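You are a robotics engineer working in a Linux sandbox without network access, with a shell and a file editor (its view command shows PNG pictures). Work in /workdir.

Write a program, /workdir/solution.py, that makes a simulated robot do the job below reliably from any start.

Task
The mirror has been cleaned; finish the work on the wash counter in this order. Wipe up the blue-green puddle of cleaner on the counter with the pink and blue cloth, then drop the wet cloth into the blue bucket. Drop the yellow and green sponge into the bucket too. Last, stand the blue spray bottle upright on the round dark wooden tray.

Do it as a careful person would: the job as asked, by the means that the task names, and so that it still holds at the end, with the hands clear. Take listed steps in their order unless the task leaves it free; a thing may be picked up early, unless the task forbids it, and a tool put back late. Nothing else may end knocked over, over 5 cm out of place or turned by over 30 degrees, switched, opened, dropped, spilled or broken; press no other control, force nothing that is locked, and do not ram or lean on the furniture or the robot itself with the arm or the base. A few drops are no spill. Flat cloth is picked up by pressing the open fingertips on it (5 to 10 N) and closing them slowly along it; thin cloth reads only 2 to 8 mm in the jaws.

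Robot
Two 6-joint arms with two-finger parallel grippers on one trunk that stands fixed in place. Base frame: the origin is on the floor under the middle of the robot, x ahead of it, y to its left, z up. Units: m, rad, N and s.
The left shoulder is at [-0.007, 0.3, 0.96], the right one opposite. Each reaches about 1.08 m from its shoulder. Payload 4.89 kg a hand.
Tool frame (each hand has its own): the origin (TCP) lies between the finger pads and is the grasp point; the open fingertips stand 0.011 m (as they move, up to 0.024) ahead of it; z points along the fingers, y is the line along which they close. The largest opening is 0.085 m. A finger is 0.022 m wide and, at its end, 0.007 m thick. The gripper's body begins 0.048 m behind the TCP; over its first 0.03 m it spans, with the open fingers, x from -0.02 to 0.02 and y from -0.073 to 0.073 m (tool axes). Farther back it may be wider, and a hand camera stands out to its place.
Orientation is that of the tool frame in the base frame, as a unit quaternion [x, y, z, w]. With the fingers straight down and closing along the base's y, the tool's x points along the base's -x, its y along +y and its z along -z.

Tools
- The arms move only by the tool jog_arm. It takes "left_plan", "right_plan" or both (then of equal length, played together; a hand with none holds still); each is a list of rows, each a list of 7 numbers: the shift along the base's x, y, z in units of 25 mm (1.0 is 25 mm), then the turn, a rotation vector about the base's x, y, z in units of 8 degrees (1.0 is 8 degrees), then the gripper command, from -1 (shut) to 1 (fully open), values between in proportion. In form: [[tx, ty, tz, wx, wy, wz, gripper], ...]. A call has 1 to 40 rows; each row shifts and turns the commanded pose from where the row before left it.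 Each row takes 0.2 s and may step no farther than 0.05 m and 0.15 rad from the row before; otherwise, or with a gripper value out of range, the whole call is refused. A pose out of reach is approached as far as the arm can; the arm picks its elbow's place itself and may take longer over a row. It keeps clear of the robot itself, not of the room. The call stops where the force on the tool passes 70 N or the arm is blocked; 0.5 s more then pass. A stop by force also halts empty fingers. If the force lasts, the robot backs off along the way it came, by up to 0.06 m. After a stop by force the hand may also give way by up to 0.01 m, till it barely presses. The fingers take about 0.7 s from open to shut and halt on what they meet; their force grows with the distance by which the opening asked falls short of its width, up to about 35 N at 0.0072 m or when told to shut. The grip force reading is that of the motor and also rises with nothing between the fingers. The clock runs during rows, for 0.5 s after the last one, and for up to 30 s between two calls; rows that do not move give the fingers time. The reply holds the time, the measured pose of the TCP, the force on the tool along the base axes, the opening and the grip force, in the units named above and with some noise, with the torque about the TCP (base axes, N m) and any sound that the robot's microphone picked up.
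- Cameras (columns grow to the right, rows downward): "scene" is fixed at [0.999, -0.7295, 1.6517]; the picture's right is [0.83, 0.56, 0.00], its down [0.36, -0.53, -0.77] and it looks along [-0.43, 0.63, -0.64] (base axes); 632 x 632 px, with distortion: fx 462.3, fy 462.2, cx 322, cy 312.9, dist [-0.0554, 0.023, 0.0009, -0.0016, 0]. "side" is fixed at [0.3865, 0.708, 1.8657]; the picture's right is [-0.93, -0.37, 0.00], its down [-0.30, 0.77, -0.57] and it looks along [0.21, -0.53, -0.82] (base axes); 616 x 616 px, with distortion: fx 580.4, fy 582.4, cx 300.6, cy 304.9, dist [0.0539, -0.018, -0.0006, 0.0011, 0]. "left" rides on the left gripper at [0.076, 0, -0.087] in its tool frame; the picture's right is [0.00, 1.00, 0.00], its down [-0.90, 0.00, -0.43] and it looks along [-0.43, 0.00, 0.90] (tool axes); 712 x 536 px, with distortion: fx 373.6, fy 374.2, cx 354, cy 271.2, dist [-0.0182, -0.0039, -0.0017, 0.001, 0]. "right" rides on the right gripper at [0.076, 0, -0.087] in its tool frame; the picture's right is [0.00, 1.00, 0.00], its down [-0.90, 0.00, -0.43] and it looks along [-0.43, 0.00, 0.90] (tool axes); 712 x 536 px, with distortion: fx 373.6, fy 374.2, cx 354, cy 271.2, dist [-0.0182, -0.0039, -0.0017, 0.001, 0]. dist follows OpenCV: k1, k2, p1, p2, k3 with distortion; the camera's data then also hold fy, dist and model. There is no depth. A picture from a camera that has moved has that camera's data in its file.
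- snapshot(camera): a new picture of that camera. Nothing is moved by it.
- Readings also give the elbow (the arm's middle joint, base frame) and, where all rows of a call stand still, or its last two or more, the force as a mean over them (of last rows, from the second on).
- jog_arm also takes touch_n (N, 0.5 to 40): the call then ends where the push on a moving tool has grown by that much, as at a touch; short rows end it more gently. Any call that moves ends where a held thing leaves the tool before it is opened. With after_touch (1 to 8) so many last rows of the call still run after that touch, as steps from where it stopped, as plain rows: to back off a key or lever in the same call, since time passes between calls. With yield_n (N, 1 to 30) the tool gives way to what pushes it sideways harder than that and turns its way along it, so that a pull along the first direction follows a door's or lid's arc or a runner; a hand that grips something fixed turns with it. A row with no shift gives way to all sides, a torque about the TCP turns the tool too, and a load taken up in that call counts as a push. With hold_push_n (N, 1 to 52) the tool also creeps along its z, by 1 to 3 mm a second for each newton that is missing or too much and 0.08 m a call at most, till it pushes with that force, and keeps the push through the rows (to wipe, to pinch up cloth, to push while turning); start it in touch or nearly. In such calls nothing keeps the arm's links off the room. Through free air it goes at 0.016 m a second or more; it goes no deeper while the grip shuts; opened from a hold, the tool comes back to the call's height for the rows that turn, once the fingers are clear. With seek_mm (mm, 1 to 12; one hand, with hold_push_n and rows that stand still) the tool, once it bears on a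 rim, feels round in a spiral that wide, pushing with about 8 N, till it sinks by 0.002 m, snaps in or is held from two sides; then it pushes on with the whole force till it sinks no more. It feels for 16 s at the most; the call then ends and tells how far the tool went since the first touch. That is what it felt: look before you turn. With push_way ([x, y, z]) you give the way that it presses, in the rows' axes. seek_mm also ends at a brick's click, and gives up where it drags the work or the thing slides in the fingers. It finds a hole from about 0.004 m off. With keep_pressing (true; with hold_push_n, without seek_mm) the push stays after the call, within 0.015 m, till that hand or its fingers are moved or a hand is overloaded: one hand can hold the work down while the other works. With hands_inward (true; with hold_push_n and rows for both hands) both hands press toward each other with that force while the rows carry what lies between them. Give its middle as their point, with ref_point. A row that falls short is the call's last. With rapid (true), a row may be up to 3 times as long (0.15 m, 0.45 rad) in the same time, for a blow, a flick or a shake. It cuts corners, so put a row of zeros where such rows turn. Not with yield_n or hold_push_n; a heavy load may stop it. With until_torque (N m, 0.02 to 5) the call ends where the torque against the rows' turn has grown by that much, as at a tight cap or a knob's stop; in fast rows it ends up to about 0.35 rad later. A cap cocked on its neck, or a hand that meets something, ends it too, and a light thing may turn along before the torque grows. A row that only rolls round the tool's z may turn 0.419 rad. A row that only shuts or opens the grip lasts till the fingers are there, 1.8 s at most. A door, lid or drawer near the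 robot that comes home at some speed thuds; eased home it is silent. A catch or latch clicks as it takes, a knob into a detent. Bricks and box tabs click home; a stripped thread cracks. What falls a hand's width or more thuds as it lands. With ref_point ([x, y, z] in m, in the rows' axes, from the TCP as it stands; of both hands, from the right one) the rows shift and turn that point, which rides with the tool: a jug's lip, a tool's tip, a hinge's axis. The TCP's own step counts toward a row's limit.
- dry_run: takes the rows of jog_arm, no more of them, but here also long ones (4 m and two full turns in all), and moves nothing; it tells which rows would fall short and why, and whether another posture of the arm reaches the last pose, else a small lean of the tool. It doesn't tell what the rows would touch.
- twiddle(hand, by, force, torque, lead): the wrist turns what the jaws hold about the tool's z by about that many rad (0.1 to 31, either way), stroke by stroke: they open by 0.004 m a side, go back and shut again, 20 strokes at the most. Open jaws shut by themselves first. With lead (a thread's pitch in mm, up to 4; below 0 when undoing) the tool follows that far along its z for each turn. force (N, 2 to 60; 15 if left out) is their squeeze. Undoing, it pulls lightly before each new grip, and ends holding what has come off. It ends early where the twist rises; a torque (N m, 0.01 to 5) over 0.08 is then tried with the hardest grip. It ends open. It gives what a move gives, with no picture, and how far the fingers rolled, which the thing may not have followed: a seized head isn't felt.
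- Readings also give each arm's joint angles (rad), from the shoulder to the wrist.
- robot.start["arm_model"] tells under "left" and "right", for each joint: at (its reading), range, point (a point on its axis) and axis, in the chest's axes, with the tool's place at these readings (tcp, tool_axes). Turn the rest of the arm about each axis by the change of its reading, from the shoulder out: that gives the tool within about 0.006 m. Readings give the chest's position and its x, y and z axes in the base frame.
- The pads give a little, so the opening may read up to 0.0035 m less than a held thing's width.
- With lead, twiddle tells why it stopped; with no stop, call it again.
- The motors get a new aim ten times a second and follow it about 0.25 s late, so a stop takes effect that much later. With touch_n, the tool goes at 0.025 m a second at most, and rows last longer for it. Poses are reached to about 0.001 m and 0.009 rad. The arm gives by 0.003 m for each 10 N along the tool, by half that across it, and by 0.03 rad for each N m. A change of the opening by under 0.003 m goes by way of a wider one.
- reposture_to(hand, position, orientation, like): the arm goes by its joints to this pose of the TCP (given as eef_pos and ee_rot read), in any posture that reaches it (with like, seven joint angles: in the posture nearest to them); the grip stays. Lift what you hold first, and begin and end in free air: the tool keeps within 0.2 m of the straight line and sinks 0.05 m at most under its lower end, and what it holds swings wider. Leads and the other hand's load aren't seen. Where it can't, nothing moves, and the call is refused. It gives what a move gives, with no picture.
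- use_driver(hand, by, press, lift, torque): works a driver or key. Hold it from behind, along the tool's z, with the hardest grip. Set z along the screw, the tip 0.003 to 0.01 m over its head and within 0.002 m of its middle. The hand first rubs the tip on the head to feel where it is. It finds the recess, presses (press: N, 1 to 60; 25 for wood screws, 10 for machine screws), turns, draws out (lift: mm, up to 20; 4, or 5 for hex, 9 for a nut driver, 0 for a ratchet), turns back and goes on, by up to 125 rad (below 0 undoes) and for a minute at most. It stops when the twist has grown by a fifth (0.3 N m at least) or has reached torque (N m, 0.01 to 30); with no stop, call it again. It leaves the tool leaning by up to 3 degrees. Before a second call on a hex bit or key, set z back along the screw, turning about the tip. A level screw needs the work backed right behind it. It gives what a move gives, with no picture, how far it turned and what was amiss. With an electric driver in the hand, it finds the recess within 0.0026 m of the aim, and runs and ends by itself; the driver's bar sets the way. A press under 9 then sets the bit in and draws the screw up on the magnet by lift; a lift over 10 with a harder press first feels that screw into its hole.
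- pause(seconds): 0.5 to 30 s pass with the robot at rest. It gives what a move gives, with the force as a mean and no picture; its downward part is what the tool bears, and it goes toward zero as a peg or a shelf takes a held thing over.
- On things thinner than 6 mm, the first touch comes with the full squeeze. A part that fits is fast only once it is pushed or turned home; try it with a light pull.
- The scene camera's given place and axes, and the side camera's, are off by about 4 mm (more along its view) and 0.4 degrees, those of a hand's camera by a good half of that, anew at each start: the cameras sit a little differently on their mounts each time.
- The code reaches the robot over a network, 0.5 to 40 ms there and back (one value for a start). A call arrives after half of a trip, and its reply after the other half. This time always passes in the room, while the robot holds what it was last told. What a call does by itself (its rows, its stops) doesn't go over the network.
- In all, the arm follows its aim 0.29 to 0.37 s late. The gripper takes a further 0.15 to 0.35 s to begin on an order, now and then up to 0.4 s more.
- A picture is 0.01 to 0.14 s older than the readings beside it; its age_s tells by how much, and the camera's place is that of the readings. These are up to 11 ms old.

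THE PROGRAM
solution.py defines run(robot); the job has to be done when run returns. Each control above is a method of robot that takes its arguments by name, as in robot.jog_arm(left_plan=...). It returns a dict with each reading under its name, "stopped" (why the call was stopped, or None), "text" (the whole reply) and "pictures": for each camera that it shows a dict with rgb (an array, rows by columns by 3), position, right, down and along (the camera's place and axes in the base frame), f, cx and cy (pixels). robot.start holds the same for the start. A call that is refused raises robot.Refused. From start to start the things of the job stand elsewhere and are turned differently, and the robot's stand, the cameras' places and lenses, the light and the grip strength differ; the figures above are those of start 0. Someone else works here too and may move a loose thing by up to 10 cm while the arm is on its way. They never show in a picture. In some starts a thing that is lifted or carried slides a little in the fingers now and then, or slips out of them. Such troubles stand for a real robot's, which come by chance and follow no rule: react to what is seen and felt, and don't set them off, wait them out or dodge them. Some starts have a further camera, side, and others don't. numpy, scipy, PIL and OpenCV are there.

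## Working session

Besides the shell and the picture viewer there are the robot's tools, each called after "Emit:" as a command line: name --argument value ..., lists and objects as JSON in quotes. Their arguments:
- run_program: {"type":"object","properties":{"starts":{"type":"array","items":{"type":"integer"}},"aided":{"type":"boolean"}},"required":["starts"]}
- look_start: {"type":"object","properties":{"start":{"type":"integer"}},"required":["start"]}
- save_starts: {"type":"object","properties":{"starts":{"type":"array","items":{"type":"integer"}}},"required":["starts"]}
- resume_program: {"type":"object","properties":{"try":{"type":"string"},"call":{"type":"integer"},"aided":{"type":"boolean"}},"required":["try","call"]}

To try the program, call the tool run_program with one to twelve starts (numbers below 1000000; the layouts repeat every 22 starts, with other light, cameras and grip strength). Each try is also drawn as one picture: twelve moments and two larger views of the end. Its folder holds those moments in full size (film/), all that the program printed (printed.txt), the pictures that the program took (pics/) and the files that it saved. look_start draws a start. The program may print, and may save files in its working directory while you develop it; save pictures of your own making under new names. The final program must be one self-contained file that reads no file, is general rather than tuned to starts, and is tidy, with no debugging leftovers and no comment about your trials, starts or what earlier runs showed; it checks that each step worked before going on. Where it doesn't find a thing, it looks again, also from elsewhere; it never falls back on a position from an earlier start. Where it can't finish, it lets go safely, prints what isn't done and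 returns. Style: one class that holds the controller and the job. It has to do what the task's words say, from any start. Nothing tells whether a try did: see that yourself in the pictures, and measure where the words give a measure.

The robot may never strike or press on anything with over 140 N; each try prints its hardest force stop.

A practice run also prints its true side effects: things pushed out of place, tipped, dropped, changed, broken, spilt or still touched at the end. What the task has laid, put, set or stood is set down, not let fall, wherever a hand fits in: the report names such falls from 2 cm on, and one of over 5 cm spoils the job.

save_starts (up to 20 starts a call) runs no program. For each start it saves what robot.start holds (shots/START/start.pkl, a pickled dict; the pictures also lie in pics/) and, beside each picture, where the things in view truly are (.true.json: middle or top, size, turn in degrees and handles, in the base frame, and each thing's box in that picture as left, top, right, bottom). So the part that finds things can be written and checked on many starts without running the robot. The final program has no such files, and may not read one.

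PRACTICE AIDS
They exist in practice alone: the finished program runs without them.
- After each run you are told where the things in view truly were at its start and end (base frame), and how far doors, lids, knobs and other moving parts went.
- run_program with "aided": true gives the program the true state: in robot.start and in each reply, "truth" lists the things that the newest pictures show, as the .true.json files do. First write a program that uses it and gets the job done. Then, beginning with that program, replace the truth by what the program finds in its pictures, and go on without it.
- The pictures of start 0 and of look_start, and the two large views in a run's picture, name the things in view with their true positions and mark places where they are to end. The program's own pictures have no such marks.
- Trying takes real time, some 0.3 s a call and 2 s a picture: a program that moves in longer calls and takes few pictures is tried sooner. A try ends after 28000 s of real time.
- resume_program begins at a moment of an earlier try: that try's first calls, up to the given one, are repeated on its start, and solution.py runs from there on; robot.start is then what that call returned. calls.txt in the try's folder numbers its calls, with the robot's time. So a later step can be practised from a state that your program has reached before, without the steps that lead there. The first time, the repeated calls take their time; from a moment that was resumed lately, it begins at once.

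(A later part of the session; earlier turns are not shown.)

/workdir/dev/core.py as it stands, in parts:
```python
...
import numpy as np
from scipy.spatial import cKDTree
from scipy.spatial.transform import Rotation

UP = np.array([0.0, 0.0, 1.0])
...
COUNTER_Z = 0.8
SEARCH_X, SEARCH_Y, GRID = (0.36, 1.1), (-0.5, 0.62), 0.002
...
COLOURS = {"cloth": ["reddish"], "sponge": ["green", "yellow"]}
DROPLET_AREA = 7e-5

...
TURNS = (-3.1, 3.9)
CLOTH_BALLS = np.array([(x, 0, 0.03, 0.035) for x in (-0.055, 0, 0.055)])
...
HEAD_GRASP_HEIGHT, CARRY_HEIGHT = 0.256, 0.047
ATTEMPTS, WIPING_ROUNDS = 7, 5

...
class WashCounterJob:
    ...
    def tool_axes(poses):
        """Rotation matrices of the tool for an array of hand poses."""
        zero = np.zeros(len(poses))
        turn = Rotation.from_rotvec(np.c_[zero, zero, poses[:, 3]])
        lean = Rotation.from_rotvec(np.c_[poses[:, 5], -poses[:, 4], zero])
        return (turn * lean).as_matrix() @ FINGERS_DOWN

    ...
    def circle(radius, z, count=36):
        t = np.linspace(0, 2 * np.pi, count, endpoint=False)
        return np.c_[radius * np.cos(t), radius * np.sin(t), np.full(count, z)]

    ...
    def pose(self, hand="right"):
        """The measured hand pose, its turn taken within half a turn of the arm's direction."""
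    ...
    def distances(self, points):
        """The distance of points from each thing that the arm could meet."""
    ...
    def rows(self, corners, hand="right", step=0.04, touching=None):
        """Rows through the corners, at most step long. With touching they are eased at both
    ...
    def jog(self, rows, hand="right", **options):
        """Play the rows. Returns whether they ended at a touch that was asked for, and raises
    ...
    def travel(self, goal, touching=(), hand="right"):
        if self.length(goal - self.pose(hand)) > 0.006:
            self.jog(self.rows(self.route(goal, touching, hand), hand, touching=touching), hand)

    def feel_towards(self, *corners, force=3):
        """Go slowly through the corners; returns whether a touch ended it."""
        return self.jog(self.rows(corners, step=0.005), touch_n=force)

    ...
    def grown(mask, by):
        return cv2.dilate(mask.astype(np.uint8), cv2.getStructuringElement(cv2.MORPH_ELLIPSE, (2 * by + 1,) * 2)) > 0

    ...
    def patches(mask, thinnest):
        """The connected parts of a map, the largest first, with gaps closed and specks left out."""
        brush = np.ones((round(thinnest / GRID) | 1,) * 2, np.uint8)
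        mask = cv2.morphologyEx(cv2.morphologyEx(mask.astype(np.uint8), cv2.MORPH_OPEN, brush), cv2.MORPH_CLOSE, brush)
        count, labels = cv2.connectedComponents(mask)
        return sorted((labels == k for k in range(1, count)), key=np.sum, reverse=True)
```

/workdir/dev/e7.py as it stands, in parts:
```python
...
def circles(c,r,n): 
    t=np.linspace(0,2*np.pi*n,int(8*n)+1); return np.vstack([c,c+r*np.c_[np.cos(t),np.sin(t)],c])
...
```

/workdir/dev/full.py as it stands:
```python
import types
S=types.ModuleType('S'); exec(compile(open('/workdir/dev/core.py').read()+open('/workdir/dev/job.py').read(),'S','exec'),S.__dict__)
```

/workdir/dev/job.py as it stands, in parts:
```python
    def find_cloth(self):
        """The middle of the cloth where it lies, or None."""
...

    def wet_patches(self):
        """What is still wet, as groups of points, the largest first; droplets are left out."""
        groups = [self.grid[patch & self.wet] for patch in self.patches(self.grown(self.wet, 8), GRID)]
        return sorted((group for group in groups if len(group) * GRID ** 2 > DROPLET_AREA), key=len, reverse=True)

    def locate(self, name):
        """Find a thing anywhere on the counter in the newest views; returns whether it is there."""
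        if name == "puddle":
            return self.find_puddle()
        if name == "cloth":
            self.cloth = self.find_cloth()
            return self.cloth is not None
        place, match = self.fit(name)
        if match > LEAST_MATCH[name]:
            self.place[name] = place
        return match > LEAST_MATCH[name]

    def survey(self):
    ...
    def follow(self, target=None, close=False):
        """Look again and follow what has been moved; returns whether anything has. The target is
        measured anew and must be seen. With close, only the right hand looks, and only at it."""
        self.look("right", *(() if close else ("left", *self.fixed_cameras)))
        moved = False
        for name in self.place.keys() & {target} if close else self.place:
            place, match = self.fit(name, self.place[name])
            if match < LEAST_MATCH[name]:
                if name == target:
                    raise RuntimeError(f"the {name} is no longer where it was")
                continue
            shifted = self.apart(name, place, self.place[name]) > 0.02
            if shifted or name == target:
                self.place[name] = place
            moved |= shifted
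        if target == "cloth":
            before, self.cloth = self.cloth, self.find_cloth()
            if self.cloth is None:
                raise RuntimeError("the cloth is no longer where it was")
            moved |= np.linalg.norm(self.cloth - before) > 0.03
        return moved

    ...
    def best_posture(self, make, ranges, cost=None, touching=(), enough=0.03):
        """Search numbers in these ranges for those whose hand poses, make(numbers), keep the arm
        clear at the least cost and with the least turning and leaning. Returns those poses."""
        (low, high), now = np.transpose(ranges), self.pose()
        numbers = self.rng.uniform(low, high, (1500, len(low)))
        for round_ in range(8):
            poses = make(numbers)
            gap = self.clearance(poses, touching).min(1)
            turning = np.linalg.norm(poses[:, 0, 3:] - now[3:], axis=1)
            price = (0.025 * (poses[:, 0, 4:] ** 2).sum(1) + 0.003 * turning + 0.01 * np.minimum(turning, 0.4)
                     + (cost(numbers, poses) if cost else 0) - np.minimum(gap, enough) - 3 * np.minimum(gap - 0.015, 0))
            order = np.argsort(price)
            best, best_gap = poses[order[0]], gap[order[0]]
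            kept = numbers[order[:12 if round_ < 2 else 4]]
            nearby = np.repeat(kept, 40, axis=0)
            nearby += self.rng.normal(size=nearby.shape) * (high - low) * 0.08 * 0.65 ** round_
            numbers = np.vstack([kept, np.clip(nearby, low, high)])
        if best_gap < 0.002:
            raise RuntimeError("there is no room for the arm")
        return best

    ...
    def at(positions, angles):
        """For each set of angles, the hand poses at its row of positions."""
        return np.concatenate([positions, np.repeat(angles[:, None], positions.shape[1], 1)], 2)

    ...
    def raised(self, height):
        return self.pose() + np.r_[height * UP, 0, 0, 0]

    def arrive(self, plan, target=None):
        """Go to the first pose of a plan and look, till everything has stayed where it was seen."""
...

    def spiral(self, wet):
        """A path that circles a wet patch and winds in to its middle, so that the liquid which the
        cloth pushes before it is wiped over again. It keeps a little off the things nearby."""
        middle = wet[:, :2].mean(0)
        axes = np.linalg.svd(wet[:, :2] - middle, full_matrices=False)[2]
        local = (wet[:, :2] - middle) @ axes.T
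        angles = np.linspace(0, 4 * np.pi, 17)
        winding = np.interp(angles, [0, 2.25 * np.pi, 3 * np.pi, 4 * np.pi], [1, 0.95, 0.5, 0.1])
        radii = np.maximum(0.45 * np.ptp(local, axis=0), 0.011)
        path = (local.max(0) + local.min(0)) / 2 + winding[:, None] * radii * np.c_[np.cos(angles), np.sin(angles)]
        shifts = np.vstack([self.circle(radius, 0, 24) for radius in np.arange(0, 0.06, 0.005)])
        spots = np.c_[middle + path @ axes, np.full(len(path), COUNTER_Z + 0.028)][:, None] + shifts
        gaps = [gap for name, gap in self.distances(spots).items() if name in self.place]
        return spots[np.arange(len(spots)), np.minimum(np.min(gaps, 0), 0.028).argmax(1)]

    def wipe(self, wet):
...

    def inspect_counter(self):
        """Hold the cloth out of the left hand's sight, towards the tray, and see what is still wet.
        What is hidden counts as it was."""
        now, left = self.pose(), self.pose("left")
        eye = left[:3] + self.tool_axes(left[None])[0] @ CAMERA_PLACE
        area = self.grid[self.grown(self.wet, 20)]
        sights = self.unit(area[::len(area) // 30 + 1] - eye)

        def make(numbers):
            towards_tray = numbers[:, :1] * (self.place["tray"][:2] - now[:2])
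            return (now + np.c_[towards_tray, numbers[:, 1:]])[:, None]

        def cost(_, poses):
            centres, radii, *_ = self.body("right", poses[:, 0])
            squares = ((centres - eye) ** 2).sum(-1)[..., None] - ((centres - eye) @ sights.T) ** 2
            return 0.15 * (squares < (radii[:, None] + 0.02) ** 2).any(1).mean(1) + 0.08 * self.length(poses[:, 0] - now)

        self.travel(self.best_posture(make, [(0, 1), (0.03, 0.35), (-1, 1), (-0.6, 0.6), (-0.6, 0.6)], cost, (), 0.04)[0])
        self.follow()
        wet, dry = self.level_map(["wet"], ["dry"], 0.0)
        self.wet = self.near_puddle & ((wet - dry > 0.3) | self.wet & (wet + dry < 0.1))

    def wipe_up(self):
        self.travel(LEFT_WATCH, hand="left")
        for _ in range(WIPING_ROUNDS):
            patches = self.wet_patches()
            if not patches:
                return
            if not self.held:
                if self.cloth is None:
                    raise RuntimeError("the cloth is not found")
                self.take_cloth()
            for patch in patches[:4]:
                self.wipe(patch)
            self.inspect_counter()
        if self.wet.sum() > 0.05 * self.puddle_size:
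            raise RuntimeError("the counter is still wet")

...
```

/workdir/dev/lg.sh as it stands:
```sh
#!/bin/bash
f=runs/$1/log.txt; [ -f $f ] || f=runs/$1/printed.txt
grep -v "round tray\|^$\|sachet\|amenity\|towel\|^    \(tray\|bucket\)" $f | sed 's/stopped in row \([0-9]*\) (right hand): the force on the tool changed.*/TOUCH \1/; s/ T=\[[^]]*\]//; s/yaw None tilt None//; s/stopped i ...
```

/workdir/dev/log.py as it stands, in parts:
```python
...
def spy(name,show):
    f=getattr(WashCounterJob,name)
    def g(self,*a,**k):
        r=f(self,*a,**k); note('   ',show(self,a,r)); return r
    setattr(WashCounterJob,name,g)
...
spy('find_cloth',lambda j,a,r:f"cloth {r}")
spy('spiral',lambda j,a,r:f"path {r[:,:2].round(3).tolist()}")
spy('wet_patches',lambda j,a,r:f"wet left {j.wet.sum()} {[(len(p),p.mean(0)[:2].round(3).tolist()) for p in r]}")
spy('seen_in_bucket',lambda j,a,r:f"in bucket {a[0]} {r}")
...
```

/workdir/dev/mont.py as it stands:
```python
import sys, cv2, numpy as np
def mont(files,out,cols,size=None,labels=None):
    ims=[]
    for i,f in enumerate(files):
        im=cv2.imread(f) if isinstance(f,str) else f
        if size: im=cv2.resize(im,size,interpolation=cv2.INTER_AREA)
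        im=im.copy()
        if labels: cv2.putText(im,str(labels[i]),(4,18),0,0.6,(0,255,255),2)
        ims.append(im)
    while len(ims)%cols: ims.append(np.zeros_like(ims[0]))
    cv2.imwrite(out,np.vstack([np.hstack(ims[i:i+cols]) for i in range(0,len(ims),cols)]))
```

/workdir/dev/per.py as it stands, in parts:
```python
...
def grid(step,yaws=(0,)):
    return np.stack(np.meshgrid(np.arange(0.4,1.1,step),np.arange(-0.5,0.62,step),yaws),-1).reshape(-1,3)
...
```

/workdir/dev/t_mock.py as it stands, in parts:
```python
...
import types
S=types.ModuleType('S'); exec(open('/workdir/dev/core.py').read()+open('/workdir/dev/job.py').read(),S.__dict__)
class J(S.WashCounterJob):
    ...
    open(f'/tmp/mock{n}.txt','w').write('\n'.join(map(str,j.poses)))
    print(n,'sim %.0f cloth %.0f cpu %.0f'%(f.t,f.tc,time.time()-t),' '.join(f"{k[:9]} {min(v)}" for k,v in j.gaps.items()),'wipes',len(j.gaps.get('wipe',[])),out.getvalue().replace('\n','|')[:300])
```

View /workdir/view/a.png

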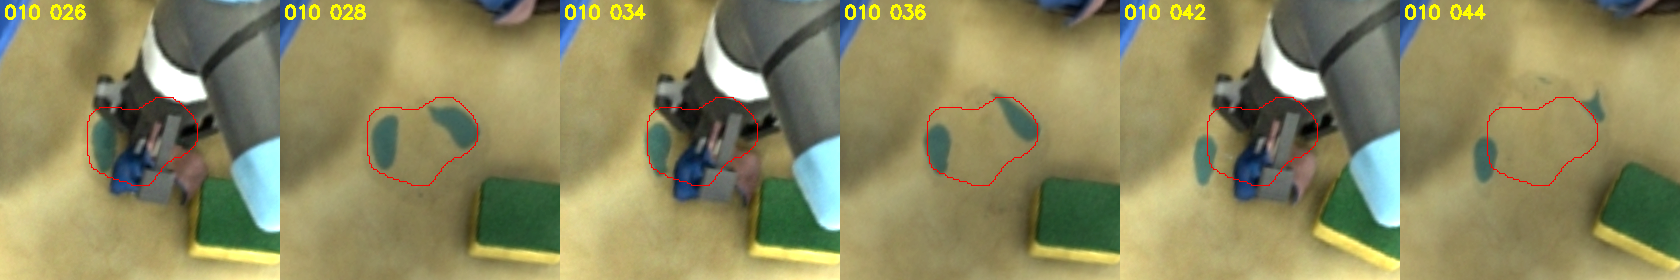

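```bash
cd /workdir; cp dev/job.py dev/job_v2.py; cp dev/core.py dev/core_v2.py; python3 - <<'E'
import re
p='/workdir/dev/job.py'; s=open(p).read()
a=s.index('    def wet_patches(self):'); b=s.index('    def locate(self')
s=s[:a]+'''    def room(self, points):
        """The distance of points from the nearest thing on the counter."""
        return np.min([gap for name, gap in self.distances(points).items() if name in self.place], 0)

    def wet_spots(self):
        """What is still wet, droplets left out, in groups of points that the cloth can cover.
        Those nearest to other things come first."""
        spots, groups = [], [self.grid[patch & self.wet] for patch in self.patches(self.grown(self.wet, 8), GRID)]
        while groups:
            points = groups.pop()
            if len(points) * GRID ** 2 > DROPLET_AREA:
                along = points @ np.linalg.eigh(np.cov(points.T))[1][:, -1]
                half = along > (along.max() + along.min()) / 2
                if np.ptp(along) > SPOT_LENGTH:
                    groups += [points[half], points[~half]]
                else:
                    spots.append(points)
        return sorted(spots, key=lambda points: self.room(points).min())

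'''+s[b:]
a=s.index('    def spiral(self, wet):'); b=s.index('    def inspect_counter(self')
s=s[:a]+'''    def circles(self, spot):
        """Two small circles on a wet spot. The cloth pushes some liquid before it, so they begin
        on the side of the nearest thing, and they keep a little off it."""
        middle = spot[:, :2].mean(0)
        axes = np.linalg.svd(spot[:, :2] - middle, full_matrices=False)[2]
        radii = np.clip(0.25 * np.ptp(spot[:, :2] @ axes.T, axis=0), 0.011, 0.016)
        ring = self.circle(1, COUNTER_Z + 0.028, 8)
        ring[:, :2] = middle + (ring[:, :2] * radii) @ axes
        path = ring[(self.room(ring).argmin() + np.arange(15)) % len(ring)]
        shifted = path[:, None] + np.vstack([self.circle(radius, 0, 24) for radius in np.arange(0, 0.06, 0.004)])
        return shifted[np.arange(len(path)), np.minimum(self.room(shifted), 0.024).argmax(1)]

    def rubbing_poses(self, spot):
        """A pose above a wet spot, then those that rub it. The cloth bears on the counter ahead of
        leaning fingers. Where the arm has no room, the circles may be shifted a little."""
        path = self.circles(spot)
        path = np.vstack([path[0] + 0.07 * UP, path])

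        def make(numbers):
            along = self.tool_axes(np.c_[np.zeros((len(numbers), 3)), numbers[:, :3]])[:, :2, 2]
            shifts = np.c_[numbers[:, 3:] - 0.035 * along, np.zeros(len(numbers))]
            return self.at(path + shifts[:, None], numbers[:, :3])

        self.load = CLOTH_BALLS * [1, 1, 0.5, 0.1]
        try:
            return self.best_posture(make, [TURNS, (-0.95, 0.95), (-0.95, 0.95), (-0.03, 0.03), (-0.03, 0.03)],
                                     lambda numbers, _: 1.5 * np.hypot(*numbers[:, 3:].T), ("counter",), 0.022)
        finally:
            self.load = CLOTH_BALLS

    def rub(self, poses):
        self.travel(poses[0])
        self.jog(self.rows([poses[1] + np.r_[0.025 * UP, 0, 0, 0]], step=0.016))
        if not self.feel_towards(poses[1] - np.r_[0.025 * UP, 0, 0, 0]):
            raise RuntimeError("the cloth did not meet the counter")
        poses[1:, 2] = self.pose()[2]
        self.jog(self.rows(poses[2:], step=0.009), hold_push_n=5, push_way=[0, 0, -1])
        self.jog(self.rows([self.raised(poses[0, 2] - poses[1, 2])], step=0.022))

'''+s[b:]
s=s.replace('''            patches = self.wet_patches()
            if not patches:
''','''            spots = self.wet_spots()
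            if not spots:
''').replace('''            for patch in patches[:4]:
                self.wipe(patch)
''','''            self.rub(self.arrive(lambda: self.rubbing_poses(spots[0])))
            for spot in spots[1:]:
                self.rub(self.rubbing_poses(spot))
''')
s=s.replace('''            before, self.cloth = self.cloth, self.find_cloth()
            if self.cloth is None:
                raise RuntimeError("the cloth is no longer where it was")
            moved |= np.linalg.norm(self.cloth - before) > 0.03
''','''            cloth = self.find_cloth()
            if cloth is None:
                raise RuntimeError("the cloth is no longer where it was")
            moved |= np.linalg.norm(cloth - self.cloth) > 0.03
            if not close:
                self.cloth = cloth
''')
s=s.replace("0.003 * turning + 0.01 * np.minimum(turning, 0.4)","0.004 * turning + 0.01 * np.minimum(turning, 0.4)")
open(p,'w').write(s)
p='/workdir/dev/core.py'; s=open(p).read()
s=s.replace("DROPLET_AREA = 7e-5","DROPLET_AREA, SPOT_LENGTH = 7e-5, 0.075").replace("ATTEMPTS, WIPING_ROUNDS = 7, 5","ATTEMPTS, WIPING_ROUNDS = 10, 5").replace("from scipy.spatial import cKDTree\n","")
open(p,'w').write(s)
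p='/workdir/dev/log.py'; s=open(p).read()
s=s.replace("spy('spiral'","spy('circles'").replace("spy('wet_patches'","spy('wet_spots'").replace("r[:,:2].round(3)","r[:9,:2].round(3)")
open(p,'w').write(s)
p='/workdir/dev/t_mock.py'; s=open(p).read()
s=s.replace("j.gaps.get('wipe',[])","j.gaps.get('rubbing_poses',[])")
open(p,'w').write(s)
E
grep -n cKDTree dev/core.py dev/job.py; cat > dev/mockall.sh <<'E'
cd /workdir/dev; (timeout 570 python3 t_mock.py 0 1 2 3 4 5 6 7 8 9 10 > /tmp/m1.txt 2>&1 & timeout 570 python3 t_mock.py 11 12 13 14 15 16 17 18 19 20 21 > /tmp/m2.txt 2>&1; wait); cat /tmp/m1.txt /tmp/m2.txt
E
bash dev/mockall.sh; for n in 8 13 15; do grep rubbing /tmp/mock$n.txt; done
```

```text
0 sim 131 cloth 60 cpu 29 take_clot 32 rubbing_p 22 inspect_c 85 bucket_po 24 take_spon 29 take_bott 30 stand_bot 30 wipes 4 The job is done.|
1 sim 126 cloth 58 cpu 29 take_clot 30 rubbing_p 21 inspect_c 69 bucket_po 24 take_spon 34 take_bott 30 stand_bot 30 wipes 4 The job is done.|
2 sim 131 cloth 54 cpu 26 take_clot 29 rubbing_p 22 inspect_c 48 bucket_po 15 take_spon 29 take_bott 30 stand_bot 32 wipes 4 The job is done.|
3 sim 134 cloth 59 cpu 30 take_clot 30 rubbing_p 21 inspect_c 43 bucket_po 24 take_spon 34 take_bott 30 stand_bot 30 wipes 4 The job is done.|
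4 sim 131 cloth 59 cpu 27 take_clot 30 rubbing_p 21 inspect_c 40 bucket_po 24 take_spon 17 take_bott 30 stand_bot 31 wipes 4 The job is done.|
5 sim 137 cloth 58 cpu 27 take_clot 24 rubbing_p 21 inspect_c 85 bucket_po 24 take_spon 29 take_bott 30 stand_bot 31 wipes 4 The job is done.|
6 sim 127 cloth 55 cpu 29 take_clot 30 rubbing_p 22 inspect_c 89 bucket_po 24 take_spon 29 take_bott 30 stand_bot 30 wipes 4 The job is done.|
7 sim 131 cloth 59 cpu 30 take_clot 30 rubbing_p 19 inspect_c 41 bucket_po 17 take_spon 34 take_bott 30 stand_bot 30 wipes 4 The job is done.|
8 sim 129 cloth 59 cpu 30 take_clot 30 rubbing_p 15 inspect_c 42 bucket_po 15 take_spon 32 take_bott 30 stand_bot 30 wipes 4 The job is done.|
9 sim 134 cloth 57 cpu 28 take_clot 16 rubbing_p 21 inspect_c 77 bucket_po 24 take_spon 22 take_bott 30 stand_bot 32 wipes 4 The job is done.|
10 sim 130 cloth 58 cpu 29 take_clot 24 rubbing_p 22 inspect_c 40 bucket_po 15 take_spon 34 take_bott 30 stand_bot 30 wipes 4 The job is done.|
11 sim 130 cloth 56 cpu 31 take_clot 29 rubbing_p 22 inspect_c 48 bucket_po 14 take_spon 30 take_bott 30 stand_bot 32 wipes 4 The job is done.|
12 sim 131 cloth 59 cpu 32 take_clot 28 rubbing_p 22 inspect_c 48 bucket_po 15 take_spon 34 take_bott 30 stand_bot 30 wipes 4 The job is done.|
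13 sim 132 cloth 65 cpu 28 take_clot 29 rubbing_p 20 inspect_c 40 bucket_po 15 take_spon 34 take_bott 30 stand_bot 59 wipes 4 The job is done.|
14 sim 127 cloth 56 cpu 28 take_clot 29 rubbing_p 21 inspect_c 39 bucket_po 15 take_spon 17 take_bott 30 stand_bot 67 wipes 4 The job is done.|
15 sim 136 cloth 64 cpu 29 take_clot 30 rubbing_p 20 inspect_c 40 bucket_po 24 take_spon 34 take_bott 29 stand_bot 30 wipes 4 The job is done.|
16 sim 129 cloth 57 cpu 26 take_clot 31 rubbing_p 21 inspect_c 112 bucket_po 25 take_spon 9 take_bott 30 stand_bot 37 wipes 4 The job is done.|
17 sim 131 cloth 58 cpu 30 take_clot 30 rubbing_p 21 inspect_c 41 bucket_po 24 take_spon 31 take_bott 30 stand_bot 38 wipes 4 The job is done.|
18 sim 130 cloth 58 cpu 28 take_clot 29 rubbing_p 21 inspect_c 76 bucket_po 24 take_spon 29 take_bott 30 stand_bot 30 wipes 4 The job is done.|
19 sim 132 cloth 56 cpu 28 take_clot 27 rubbing_p 22 inspect_c 68 bucket_po 23 take_spon 29 take_bott 30 stand_bot 59 wipes 4 The job is done.|
20 sim 136 cloth 65 cpu 29 take_clot 30 rubbing_p 15 inspect_c 40 bucket_po 24 take_spon 28 take_bott 30 stand_bot 31 wipes 4 The job is done.|
21 sim 131 cloth 59 cpu 29 take_clot 29 rubbing_p 22 inspect_c 41 bucket_po 24 take_spon 34 take_bott 30 stand_bot 32 wipes 4 The job is done.|
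('rubbing_poses', [0.62, -0.07, 0.83, -0.42, 0.5, -0.12], 15)
('rubbing_poses', [0.61, -0.07, 0.83, -0.17, 0.34, -0.16], 22)
('rubbing_poses', [0.58, -0.04, 0.83, -0.17, 0.23, -0.09], 23)
('rubbing_poses', [0.61, -0.02, 0.83, -0.19, 0.23, 0.03], 22)
('rubbing_poses', [0.57, -0.08, 0.83, -0.53, 0.54, -0.0], 21)
('rubbing_poses', [0.57, -0.06, 0.83, -0.37, 0.77, -0.15], 21)
('rubbing_poses', [0.53, -0.04, 0.83, -0.35, 0.39, 0.07], 22)
('rubbing_poses', [0.59, -0.03, 0.83, -0.48, 0.45, 0.38], 20)
('rubbing_poses', [0.67, -0.1, 0.83, 0.12, 0.33, -0.95], 20)
('rubbing_poses', [0.66, -0.1, 0.83, 0.11, 0.5, -0.72], 22)
('rubbing_poses', [0.62, -0.08, 0.83, 0.22, 0.46, -0.4], 22)
('rubbing_poses', [0.65, -0.08, 0.83, 0.33, 0.62, -0.28], 22)
```

```bash
cd /workdir; cat dev/core.py dev/job.py dev/log.py > solution.py; python3 -c "import solution"
```

```text
(no output)
```

Emit:
run_program --starts '[61,62,64,65,70,71,73,74,75,79,81,82]' --aided true

```text
start 61: the program ran to its end; ended at 236 s after 127 calls; force stops 0; side effects: none; picture: runs/011_start61/film.png
truly, at the start (base frame, m): cleaning cloth middle [0.886, -0.195, 0.818]; bucket middle [0.572, 0.391, 0.932], turned -4.0 degrees; sponge middle [0.529, -0.292, 0.816]; glass cleaner spray middle [0.671, -0.224, 0.935], turned -125.0 degrees; round tray top [0.892, -0.195, 0.805], turned -90.0 degrees; glass cleaner spray trigger middle [0.693, -0.194, 1.025], turned to -0.0 degrees (shut 0.0, open 20.0); bucket handle middle [0.563, 0.259, 1.038], turned to 93.0 degrees (shut 93.0, open -93.0)
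truly, at the end (base frame, m): cleaning cloth middle [0.561, 0.388, 0.818]; bucket middle [0.572, 0.391, 0.932], turned -4.0 degrees; sponge middle [0.504, 0.402, 0.841]; glass cleaner spray middle [0.885, -0.198, 0.94], turned -127.0 degrees; round tray top [0.892, -0.195, 0.805], turned -90.0 degrees; bucket handle middle [0.563, 0.259, 1.038], turned to 93.0 degrees (shut 93.0, open -93.0)
truly, parts that move: glass cleaner spray trigger turns from 0 (shut) to 20 (open) degrees: -0 at the start, -0 to -0 on the way, -0 at the end; bucket handle turns from 93 (shut) to -93 (open) degrees: 93 at the start, 93 to 93 on the way, 93 at the end; amenity box lid turns from 0 (shut) to 100 (open) degrees: -0 at the start, -0 to -0 on the way, -0 at the end; basin stopper slides from 0 (shut) to 13 (open) mm: 13 at the start, 13 to 13 on the way, 13 at the end; towel ring turns from 0 (shut) to 100 (open) degrees: 0 at the start, 0 to 0 on the way, 0 at the end
The job is done.

start 62: the program ran to its end; ended at 196 s after 98 calls; force stops 0; side effects: none; picture: runs/011_start62/film.png
truly, at the start (base frame, m): cleaning cloth middle [0.881, -0.092, 0.817]; bucket middle [0.611, 0.366, 0.932], turned 68.0 degrees; sponge middle [0.519, -0.059, 0.816]; glass cleaner spray middle [0.539, -0.23, 0.935], turned 53.0 degrees; round tray top [0.881, -0.086, 0.805], turned 0.0 degrees; glass cleaner spray trigger middle [0.517, -0.259, 1.025], turned to -0.0 degrees (shut 0.0, open 20.0)
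truly, at the end (base frame, m): cleaning cloth middle [0.623, 0.359, 0.815]; bucket middle [0.611, 0.366, 0.932], turned 68.0 degrees; sponge middle [0.574, 0.415, 0.831]; glass cleaner spray middle [0.881, -0.088, 0.94], turned 52.0 degrees; round tray top [0.881, -0.086, 0.805], turned 0.0 degrees
truly, parts that move: glass cleaner spray trigger turns from 0 (shut) to 20 (open) degrees: -0 at the start, -0 to -0 on the way, -0 at the end; amenity box lid turns from 0 (shut) to 100 (open) degrees: -0 at the start, -0 to -0 on the way, -0 at the end; basin stopper slides from 0 (shut) to 13 (open) mm: 13 at the start, 13 to 13 on the way, 13 at the end; towel ring turns from 0 (shut) to 100 (open) degrees: 0 at the start, 0 to 0 on the way, 0 at the end; bucket handle turns from 93 (shut) to -93 (open) degrees: 93 at the start, 93 to 93 on the way, 93 at the end
The job is done.

start 64: the program ran to its end; ended at 404 s after 216 calls; force stops 0; side effects: none; picture: runs/011_start64/film.png
truly, at the start (base frame, m): cleaning cloth middle [0.862, -0.077, 0.817]; bucket middle [0.604, 0.35, 0.932], turned -120.0 degrees; sponge middle [0.596, -0.25, 0.816]; glass cleaner spray middle [0.615, -0.123, 0.935], turned 103.0 degrees; round tray top [0.862, -0.071, 0.805], turned -1.0 degrees; glass cleaner spray trigger middle [0.623, -0.159, 1.025], turned to -0.0 degrees (shut 0.0, open 20.0); bucket handle middle [0.489, 0.416, 1.038], turned to 93.0 degrees (shut 93.0, open -93.0)
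truly, at the end (base frame, m): cleaning cloth middle [0.584, 0.347, 0.816]; bucket middle [0.604, 0.35, 0.932], turned -120.0 degrees; sponge middle [0.536, 0.344, 0.844]; glass cleaner spray middle [0.615, -0.123, 0.935], turned 103.0 degrees; round tray top [0.862, -0.071, 0.805], turned -1.0 degrees; bucket handle middle [0.489, 0.416, 1.038], turned to 93.0 degrees (shut 93.0, open -93.0); glass cleaner spray trigger middle [0.623, -0.159, 1.025], turned to -0.0 degrees (shut 0.0, open 20.0)
truly, parts that move: glass cleaner spray trigger turns from 0 (shut) to 20 (open) degrees: -0 at the start, -0 to -0 on the way, -0 at the end; bucket handle turns from 93 (shut) to -93 (open) degrees: 93 at the start, 93 to 93 on the way, 93 at the end; amenity box lid turns from 0 (shut) to 100 (open) degrees: -0 at the start, -0 to -0 on the way, -0 at the end; basin stopper slides from 0 (shut) to 13 (open) mm: 13 at the start, 13 to 13 on the way, 13 at the end; towel ring turns from 0 (shut) to 100 (open) degrees: 0 at the start, 0 to 0 on the way, 0 at the end
While trying to drop the sponge into the bucket: the sponge is not in the bucket
While trying to drop the sponge into the bucket: there is no room for the arm
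While trying to drop the sponge into the bucket: there is no room for the arm
While trying to drop the sponge into the bucket: there is no room for the arm
While trying to drop the sponge into the bucket: there is no room for the arm
While trying to drop the sponge into the bucket: there is no room for the arm
While trying to drop the sponge into the bucket: there is no room for the arm
While trying to drop the sponge into the bucket: there is no room for the arm
While trying to drop the sponge into the bucket: there is no room for the arm
While trying to drop the sponge into the bucket: there is no room for the arm
Not done: drop the sponge into the bucket; stand the spray on the tray

start 65: the program ran to its end; ended at 258 s after 126 calls; force stops 0; side effects: none; picture: runs/011_start65/film.png
truly, at the start (base frame, m): cleaning cloth middle [0.886, -0.196, 0.818]; bucket middle [0.614, 0.324, 0.932], turned -53.0 degrees; sponge middle [0.508, -0.036, 0.816]; glass cleaner spray middle [0.673, -0.264, 0.935], turned -73.0 degrees; round tray top [0.892, -0.195, 0.805], turned -90.0 degrees; glass cleaner spray trigger middle [0.663, -0.229, 1.025], turned to -0.0 degrees (shut 0.0, open 20.0); bucket handle middle [0.508, 0.244, 1.038], turned to 93.0 degrees (shut 93.0, open -93.0)
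truly, at the end (base frame, m): cleaning cloth middle [0.604, 0.321, 0.813]; bucket middle [0.614, 0.324, 0.932], turned -53.0 degrees; sponge middle [0.576, 0.345, 0.837]; glass cleaner spray middle [0.887, -0.196, 0.94], turned -116.0 degrees; round tray top [0.892, -0.195, 0.805], turned -90.0 degrees; bucket handle middle [0.508, 0.244, 1.038], turned to 93.0 degrees (shut 93.0, open -93.0)
truly, parts that move: glass cleaner spray trigger turns from 0 (shut) to 20 (open) degrees: -0 at the start, -0 to -0 on the way, -0 at the end; bucket handle turns from 93 (shut) to -93 (open) degrees: 93 at the start, 93 to 93 on the way, 93 at the end; amenity box lid turns from 0 (shut) to 100 (open) degrees: -0 at the start, -0 to -0 on the way, -0 at the end; towel ring turns from 0 (shut) to 100 (open) degrees: 0 at the start, 0 to 0 on the way, 0 at the end; right cupboard door turns from 0 (shut) to 100 (open) degrees: 0 at the start, 0 to 0 on the way, 0 at the end
The job is done.

start 70: the program ran to its end; ended at 240 s after 120 calls; force stops 0; side effects: none; picture: runs/011_start70/film.png
truly, at the start (base frame, m): cleaning cloth middle [0.872, -0.154, 0.817]; bucket middle [0.601, 0.381, 0.932], turned 41.0 degrees; sponge middle [0.616, -0.251, 0.816]; glass cleaner spray middle [0.67, -0.125, 0.935], turned -95.0 degrees; round tray top [0.878, -0.154, 0.805], turned -89.0 degrees; glass cleaner spray trigger middle [0.673, -0.088, 1.025], turned to -0.0 degrees (shut 0.0, open 20.0); bucket handle middle [0.688, 0.28, 1.038], turned to 93.0 degrees (shut 93.0, open -93.0)
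truly, at the end (base frame, m): cleaning cloth middle [0.6, 0.375, 0.814]; bucket middle [0.601, 0.381, 0.932], turned 41.0 degrees; sponge middle [0.618, 0.375, 0.856]; glass cleaner spray middle [0.869, -0.154, 0.94], turned -105.0 degrees
truly, parts that move: glass cleaner spray trigger turns from 0 (shut) to 20 (open) degrees: -0 at the start, -0 to -0 on the way, -0 at the end; bucket handle turns from 93 (shut) to -93 (open) degrees: 93 at the start, 93 to 93 on the way, 93 at the end; amenity box lid turns from 0 (shut) to 100 (open) degrees: -0 at the start, -0 to -0 on the way, -0 at the end; towel ring turns from 0 (shut) to 100 (open) degrees: 0 at the start, 0 to 0 on the way, 0 at the end
The job is done.

start 71: the program ran to its end; ended at 237 s after 121 calls; force stops 0; side effects: none; picture: runs/011_start71/film.png
truly, at the start (base frame, m): cleaning cloth middle [0.936, -0.145, 0.818]; bucket middle [0.669, 0.303, 0.932], turned 163.0 degrees; sponge middle [0.574, -0.138, 0.816]; glass cleaner spray middle [0.573, -0.292, 0.935], turned -89.0 degrees; round tray top [0.942, -0.145, 0.805], turned -90.0 degrees; glass cleaner spray trigger middle [0.572, -0.255, 1.025], turned to -0.0 degrees (shut 0.0, open 20.0)
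truly, at the end (base frame, m): cleaning cloth middle [0.65, 0.278, 0.819]; bucket middle [0.669, 0.303, 0.932], turned 163.0 degrees; sponge middle [0.705, 0.335, 0.837]; glass cleaner spray middle [0.939, -0.146, 0.94], turned -144.0 degrees; round tray top [0.942, -0.145, 0.805], turned -90.0 degrees
truly, parts that move: glass cleaner spray trigger turns from 0 (shut) to 20 (open) degrees: -0 at the start, -0 to -0 on the way, -0 at the end; amenity box lid turns from 0 (shut) to 100 (open) degrees: -0 at the start, -0 to -0 on the way, -0 at the end; basin stopper slides from 0 (shut) to 13 (open) mm: 13 at the start, 13 to 13 on the way, 13 at the end; towel ring turns from 0 (shut) to 100 (open) degrees: 0 at the start, 0 to 0 on the way, 0 at the end; bucket handle turns from 93 (shut) to -93 (open) degrees: 93 at the start, 93 to 93 on the way, 93 at the end
The job is done.

start 73: the program ran to its end; ended at 229 s after 116 calls; force stops 0; side effects: none; picture: runs/011_start73/film.png
truly, at the start (base frame, m): cleaning cloth middle [0.909, -0.241, 0.817]; bucket middle [0.678, 0.173, 0.932], turned -148.0 degrees; sponge middle [0.551, -0.307, 0.816]; glass cleaner spray middle [0.672, -0.224, 0.935], turned 114.0 degrees; round tray top [0.909, -0.235, 0.805], turned -5.0 degrees; bucket handle middle [0.607, 0.285, 1.038], turned to 93.0 degrees (shut 93.0, open -93.0)
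truly, at the end (base frame, m): cleaning cloth middle [0.682, 0.151, 0.815]; bucket middle [0.678, 0.173, 0.932], turned -148.0 degrees; sponge middle [0.665, 0.172, 0.844]; glass cleaner spray middle [0.911, -0.236, 0.94], turned 150.0 degrees
truly, parts that move: bucket handle turns from 93 (shut) to -93 (open) degrees: 93 at the start, 93 to 93 on the way, 93 at the end; glass cleaner spray trigger turns from 0 (shut) to 20 (open) degrees: -0 at the start, -0 to -0 on the way, -0 at the end; amenity box lid turns from 0 (shut) to 100 (open) degrees: -0 at the start, -0 to -0 on the way, -0 at the end; towel ring turns from 0 (shut) to 100 (open) degrees: 0 at the start, 0 to 0 on the way, 0 at the end
The job is done.

start 74: the program ran to its end; ended at 237 s after 116 calls; force stops 0; side effects: none; picture: runs/011_start74/film.png
truly, at the start (base frame, m): cleaning cloth middle [0.869, -0.154, 0.817]; bucket middle [0.613, 0.22, 0.932], turned -118.0 degrees; sponge middle [0.521, -0.245, 0.816]; glass cleaner spray middle [0.647, -0.173, 0.935], turned 92.0 degrees; round tray top [0.875, -0.154, 0.805], turned -88.0 degrees; bucket handle middle [0.496, 0.283, 1.038], turned to 93.0 degrees (shut 93.0, open -93.0); glass cleaner spray trigger middle [0.649, -0.209, 1.025], turned to -0.0 degrees (shut 0.0, open 20.0)
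truly, at the end (base frame, m): cleaning cloth middle [0.622, 0.221, 0.815]; bucket middle [0.613, 0.22, 0.932], turned -118.0 degrees; sponge middle [0.604, 0.227, 0.845]; glass cleaner spray middle [0.868, -0.164, 0.94], turned 74.0 degrees; round tray top [0.875, -0.154, 0.805], turned -88.0 degrees; bucket handle middle [0.496, 0.283, 1.038], turned to 93.0 degrees (shut 93.0, open -93.0)
truly, parts that move: bucket handle turns from 93 (shut) to -93 (open) degrees: 93 at the start, 93 to 93 on the way, 93 at the end; glass cleaner spray trigger turns from 0 (shut) to 20 (open) degrees: -0 at the start, -0 to -0 on the way, -0 at the end; amenity box lid turns from 0 (shut) to 100 (open) degrees: -0 at the start, -0 to -0 on the way, -0 at the end; towel ring turns from 0 (shut) to 100 (open) degrees: 0 at the start, 0 to 0 on the way, 0 at the end
The job is done.

start 75: the program ran to its end; ended at 249 s after 126 calls; force stops 0; side effects: none; picture: runs/011_start75/film.png
truly, at the start (base frame, m): cleaning cloth middle [0.88, -0.11, 0.817]; bucket middle [0.593, 0.341, 0.932], turned -95.0 degrees; sponge middle [0.644, -0.171, 0.816]; glass cleaner spray middle [0.656, -0.296, 0.935], turned 131.0 degrees; round tray top [0.88, -0.116, 0.805], turned 179.0 degrees; bucket handle middle [0.461, 0.352, 1.038], turned to 93.0 degrees (shut 93.0, open -93.0)
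truly, at the end (base frame, m): cleaning cloth middle [0.597, 0.311, 0.815]; bucket middle [0.593, 0.341, 0.932], turned -95.0 degrees; sponge middle [0.572, 0.383, 0.836]; glass cleaner spray middle [0.889, -0.117, 0.94], turned 163.0 degrees; round tray top [0.88, -0.116, 0.805], turned 179.0 degrees; bucket handle middle [0.461, 0.352, 1.038], turned to 93.0 degrees (shut 93.0, open -93.0)
truly, parts that move: bucket handle turns from 93 (shut) to -93 (open) degrees: 93 at the start, 93 to 93 on the way, 93 at the end; amenity box lid turns from 0 (shut) to 100 (open) degrees: -0 at the start, -0 to -0 on the way, -0 at the end; glass cleaner spray trigger turns from 0 (shut) to 20 (open) degrees: -0 at the start, -0 to -0 on the way, -0 at the end; basin stopper slides from 0 (shut) to 13 (open) mm: 13 at the start, 13 to 13 on the way, 13 at the end; towel ring turns from 0 (shut) to 100 (open) degrees: 0 at the start, 0 to 0 on the way, 0 at the end
The job is done.

start 79: the program ran to its end; ended at 229 s after 113 calls; force stops 0; side effects: none; picture: runs/011_start79/film.png
truly, at the start (base frame, m): cleaning cloth middle [0.836, -0.145, 0.818]; bucket middle [0.589, 0.188, 0.932], turned -174.0 degrees; sponge middle [0.449, -0.273, 0.816]; glass cleaner spray middle [0.583, -0.168, 0.935], turned 152.0 degrees; round tray top [0.842, -0.145, 0.805], turned -90.0 degrees; glass cleaner spray trigger middle [0.616, -0.185, 1.025], turned to -0.0 degrees (shut 0.0, open 20.0); bucket handle middle [0.575, 0.32, 1.038], turned to 93.0 degrees (shut 93.0, open -93.0)
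truly, at the end (base frame, m): cleaning cloth middle [0.594, 0.188, 0.815]; bucket middle [0.589, 0.188, 0.932], turned -174.0 degrees; sponge middle [0.59, 0.193, 0.844]; glass cleaner spray middle [0.841, -0.146, 0.94], turned 152.0 degrees
truly, parts that move: glass cleaner spray trigger turns from 0 (shut) to 20 (open) degrees: -0 at the start, -0 to -0 on the way, -0 at the end; bucket handle turns from 93 (shut) to -93 (open) degrees: 93 at the start, 93 to 93 on the way, 93 at the end; amenity box lid turns from 0 (shut) to 100 (open) degrees: -0 at the start, -0 to -0 on the way, -0 at the end; basin stopper slides from 0 (shut) to 13 (open) mm: 13 at the start, 13 to 13 on the way, 13 at the end; towel ring turns from 0 (shut) to 100 (open) degrees: 0 at the start, 0 to 0 on the way, 0 at the end
The job is done.

start 81: the program ran to its end; ended at 219 s after 114 calls; force stops 0; side effects: none; picture: runs/011_start81/film.png
truly, at the start (base frame, m): cleaning cloth middle [0.902, -0.184, 0.817]; bucket middle [0.657, 0.372, 0.932], turned -133.0 degrees; sponge middle [0.569, -0.314, 0.816]; glass cleaner spray middle [0.639, -0.201, 0.935], turned -6.0 degrees; round tray top [0.902, -0.19, 0.805], turned 179.0 degrees; glass cleaner spray trigger middle [0.602, -0.197, 1.025], turned to -0.0 degrees (shut 0.0, open 20.0)
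truly, at the end (base frame, m): cleaning cloth middle [0.654, 0.376, 0.813]; bucket middle [0.657, 0.372, 0.932], turned -133.0 degrees; sponge middle [0.689, 0.402, 0.836]; glass cleaner spray middle [0.903, -0.191, 0.94], turned -6.0 degrees; round tray top [0.902, -0.19, 0.805], turned 179.0 degrees
truly, parts that move: glass cleaner spray trigger turns from 0 (shut) to 20 (open) degrees: -0 at the start, -0 to -0 on the way, -0 at the end; amenity box lid turns from 0 (shut) to 100 (open) degrees: -0 at the start, -0 to -0 on the way, -0 at the end; basin stopper slides from 0 (shut) to 13 (open) mm: 13 at the start, 13 to 13 on the way, 13 at the end; towel ring turns from 0 (shut) to 100 (open) degrees: 0 at the start, 0 to 0 on the way, 0 at the end; bucket handle turns from 93 (shut) to -93 (open) degrees: 93 at the start, 93 to 93 on the way, 93 at the end
The job is done.

start 82: the program ran to its end; ended at 197 s after 99 calls; force stops 0; side effects: none; picture: runs/011_start82/film.png
truly, at the start (base frame, m): cleaning cloth middle [0.886, -0.279, 0.817]; bucket middle [0.664, 0.318, 0.932], turned -62.0 degrees; sponge middle [0.55, -0.172, 0.816]; glass cleaner spray middle [0.554, -0.299, 0.935], turned -113.0 degrees; round tray top [0.892, -0.279, 0.805], turned -89.0 degrees; bucket handle middle [0.547, 0.256, 1.038], turned to 93.0 degrees (shut 93.0, open -93.0); glass cleaner spray trigger middle [0.568, -0.265, 1.025], turned to -0.0 degrees (shut 0.0, open 20.0)
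truly, at the end (base frame, m): cleaning cloth middle [0.655, 0.319, 0.816]; bucket middle [0.664, 0.318, 0.932], turned -62.0 degrees; sponge middle [0.619, 0.364, 0.844]; glass cleaner spray middle [0.894, -0.277, 0.94], turned -115.0 degrees; round tray top [0.892, -0.279, 0.805], turned -89.0 degrees; bucket handle middle [0.547, 0.256, 1.038], turned to 93.0 degrees (shut 93.0, open -93.0)
truly, parts that move: bucket handle turns from 93 (shut) to -93 (open) degrees: 93 at the start, 93 to 93 on the way, 93 at the end; glass cleaner spray trigger turns from 0 (shut) to 20 (open) degrees: -0 at the start, -0 to -0 on the way, -0 at the end; amenity box lid turns from 0 (shut) to 100 (open) degrees: -0 at the start, -0 to -0 on the way, -0 at the end; towel ring turns from 0 (shut) to 100 (open) degrees: 0 at the start, 0 to 0 on the way, 0 at the end
The job is done.
```

```bash
cd /workdir; for r in runs/011_*; do echo $r $(grep "wet left" $r/log.txt | awk '{print $3}' | tr '\n' ' '); done; dev/lg.sh 011_start64 | awk '/in bucket cloth/{f=1} f' | cut -c1-190 | head -70; cd dev; python3 t_wet4.py 011_start61 011_start62 011_start64 011_start65 011_start70 011_start71; cp ../view/a.png ../view/b.png; python3 t_wet4.py 011_start73 011_start74 011_start75 011_start79 011_start81 011_start82
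```

```text
runs/011_start61 2007 147 38 0
runs/011_start62 1974 0
runs/011_start64 1967 98 0
runs/011_start65 1939 274 0
runs/011_start70 1926 127 0
runs/011_start71 1984 327 0
runs/011_start73 1827 99 0
runs/011_start74 1938 310 0
runs/011_start75 2024 303 0
runs/011_start79 1973 127 13
runs/011_start81 1905 28 0
runs/011_start82 1904 2
    in bucket cloth True
    posture [ 0.597 -0.25   0.826 -1.72  -0.516  0.001] 0.029
#74 r25 t=167.5 (10s) [0.5886, -0.3164, 0.9477] F=[-0.1, 0.2, -0.3] w=0.0855/0.0   
    bottle [ 0.61  -0.118  1.833] 0.69
    sponge [ 0.595 -0.25   1.37 ] 0.87
    posture [ 0.595 -0.25   0.826 -1.772 -0.51  -0.   ] 0.029
#79 r6 t=171.9 (5s) [0.5891, -0.2778, 0.8731] F=[0.1, -1.0, -1.1] w=0.0855/0.0   
    sponge [ 0.592 -0.251  1.417] 1.00
    posture [ 0.592 -0.251  0.826 -1.724 -0.501 -0.   ] 0.029
#81 r2 t=173.4 (3s) [0.5884, -0.277, 0.8746] F=[-0.1, 0.2, -0.5] w=0.0855/0.1   
#82 r12 t=176.5 (10s) [0.5919, -0.2524, 0.8262] F=[0.5, -0.2, 0.1] w=0.0855/0.1 {'touch_n': 4}  
    sponge [ 0.593 -0.248  1.405] 1.00
#84 r3 t=179.3 (15s) [0.5918, -0.2521, 0.8276] F=[0.8, -0.6, 3.8] w=0.0506/6.2   
#85 r5 t=180.9 (15s) [0.5881, -0.2776, 0.8883] F=[-0.1, -0.2, 0.2] w=0.0505/5.1   
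  TRUE#86 sponge [ 0.589 -0.273  0.874] 
    sponge in fingers True
    posture [ 0.596  0.336  1.043 -1.697 -0.474  0.246] 0.025
#87 r28 t=188.1 (52s) [0.5964, 0.3354, 1.1781] F=[0.3, 0.4, 0.2] w=0.0505/4.8   
  TRUE#88 sponge [0.601 0.34  1.164] 
    bottle [ 0.61  -0.118  1.835] 0.62
    posture [ 0.595  0.336  1.041 -1.699 -0.456  0.27 ] 0.025
#92 r2 t=191.4 (18s) [0.5957, 0.3376, 1.181] F=[-0.4, -0.4, -0.5] w=0.0505/5.4   
#93 r8 t=193.6 (15s) [0.5947, 0.3357, 1.0397] F=[0.3, 0.7, 0.3] w=0.0505/4.7   
#94 r3 t=195.4 (21s) [0.5947, 0.3358, 1.0397] F=[-0.3, -1.1, 0.3] w=0.0852/0.1   ['heard: thud']
#95 r6 t=197.3 (4s) [0.5945, 0.335, 1.1812] F=[-0.6, 0.4, 0.4] w=0.0852/0.1   
  TRUE#96 sponge [0.536 0.344 0.844] 
    in bucket sponge False
#97 r8 t=199.7 (5s) [0.5953, 0.3374, 1.0417] F=[-0.2, 0.5, -0.7] w=0.0852/0.1   
#98 r3 t=202.1 (6s) [0.5953, 0.3375, 1.0412] F=[0.3, 0.0, 0.2] w=0.0/28.9   
#99 r3 t=204.2 (3s) [0.595, 0.3374, 1.041] F=[-0.3, 0.6, 0.5] w=0.0857/0.0   
#100 r6 t=206.0 (4s) [0.5945, 0.336, 1.1801] F=[0.3, 0.1, -0.4] w=0.0857/0.1   
    in bucket sponge False
#102 r8 t=208.4 (4s) [0.5952, 0.3379, 1.0412] F=[-0.4, 0.1, 0.2] w=0.0857/0.1   
#103 r3 t=210.8 (5s) [0.5951, 0.3378, 1.0413] F=[0.1, 0.2, 0.1] w=0.0001/29.4   
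#104 r3 t=212.8 (5s) [0.5951, 0.3378, 1.0413] F=[-0.2, 0.1, -0.2] w=0.0854/0.0   
#105 r6 t=214.7 (3s) [0.5951, 0.3357, 1.1807] F=[-1.1, 0.3, -0.2] w=0.0854/0.1   
    in bucket sponge False
!! While trying to drop the sponge into the bucket: the sponge is not in the bucket
#107 r30 t=221.5 (10s) [0.4808, -0.1995, 1.419] F=[0.3, 0.4, 0.3] w=0.0854/0.2   
#108 r3 t=222.8 (2s) [0.481, -0.1993, 1.4189] F=[-0.6, -0.1, -0.7] w=0.0854/0.1   
#109 l15 t=227.1 (7s) [0.3807, 0.1406, 1.4202] F=[0.3, 0.1, -1.1] w=0.0852/0.0   
    bottle [ 0.612 -0.12   1.835] 0.87
    sponge [0.67  0.4   2.356] 0.00
#112 l10 t=231.5 (6s) [0.5201, 0.2198, 1.3309] F=[-0.4, -0.6, 0.2] w=0.0852/0.1   
#113 r11 t=234.4 (5s) [0.5199, -0.3799, 1.3298] F=[-0.5, -0.7, 0.8] w=0.0854/0.0   
    sponge [0.572 0.314 1.523] 0.69
#118 l12 t=238.6 (6s) [0.3395, 0.4982, 1.4192] F=[-0.6, -0.7, 0.0] w=0.0852/0.0   
!! While trying to drop the sponge into the bucket: there is no room for the arm
#119 r11 t=241.9 (5s) [0.4796, -0.2012, 1.419] F=[-0.7, -0.8, -0.6] w=0.0854/0.0   
#120 r3 t=243.1 (1s) [0.4796, -0.2011, 1.4191] F=[0.1, -0.2, 0.3] w=0.0854/0.2   
#121 l15 t=247.6 (7s) [0.3804, 0.1414, 1.4201] F=[0.8, 0.1, -0.2] w=0.0852/0.0   
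    bottle [ 0.612 -0.12   1.811] 0.86
    sponge [0.71  0.43  0.785] 0.00
#124 l10 t=252.3 (8s) [0.5202, 0.2212, 1.3304] F=[-0.5, -0.5, -0.9] w=0.0852/0.0   
#125 r11 t=255.2 (6s) [0.5212, -0.3789, 1.3312] F=[0.1, 1.1, -0.6] w=0.0854/0.0   
    sponge [0.572 0.313 1.513] 0.70
#130 l12 t=259.3 (7s) [0.3405, 0.4982, 1.4189] F=[-0.1, -0.9, -0.1] w=0.0852/0.1   
!! While trying to drop the sponge into the bucket: there is no room for the arm
#131 r11 t=262.5 (6s) [0.4781, -0.2004, 1.4203] F=[0.3, -0.2, -0.3] w=0.0854/0.1   
#132 r3 t=263.7 (3s) [0.4781, -0.2005, 1.4204] F=[-0.7, -0.2, 0.4] w=0.0854/0.0   
#133 l15 t=268.2 (9s) [0.3796, 0.1395, 1.4215] F=[-0.6, 0.5, -0.3] w=0.0852/0.0   
    bottle [ 0.612 -0.12   1.839] 0.87
    sponge [0.67  0.41  1.833] 0.00
#136 l10 t=272.8 (7s) [0.5187, 0.2201, 1.33] F=[0.2, 0.3, -0.3] w=0.0852/0.0   
#137 r11 t=275.7 (6s) [0.52, -0.3804, 1.3292] F=[-0.8, 0.6, -0.6] w=0.0854/0.0   
    sponge [0.572 0.313 1.51 ] 0.69
#142 l12 t=279.6 (4s) [0.341, 0.4997, 1.4194] F=[0.2, 0.6, 0.2] w=0.0852/0.1   
!! While trying to drop the sponge into the bucket: there is no room for the arm
#143 r11 t=282.7 (4s) [0.4803, -0.2007, 1.4203] F=[0.8, 0.1, 0.3] w=0.0854/0.1   
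#144 r3 t=284.0 (2s) [0.4803, -0.2008, 1.4202] F=[-0.2, 0.0, 0.9] w=0.0854/0.1   
```

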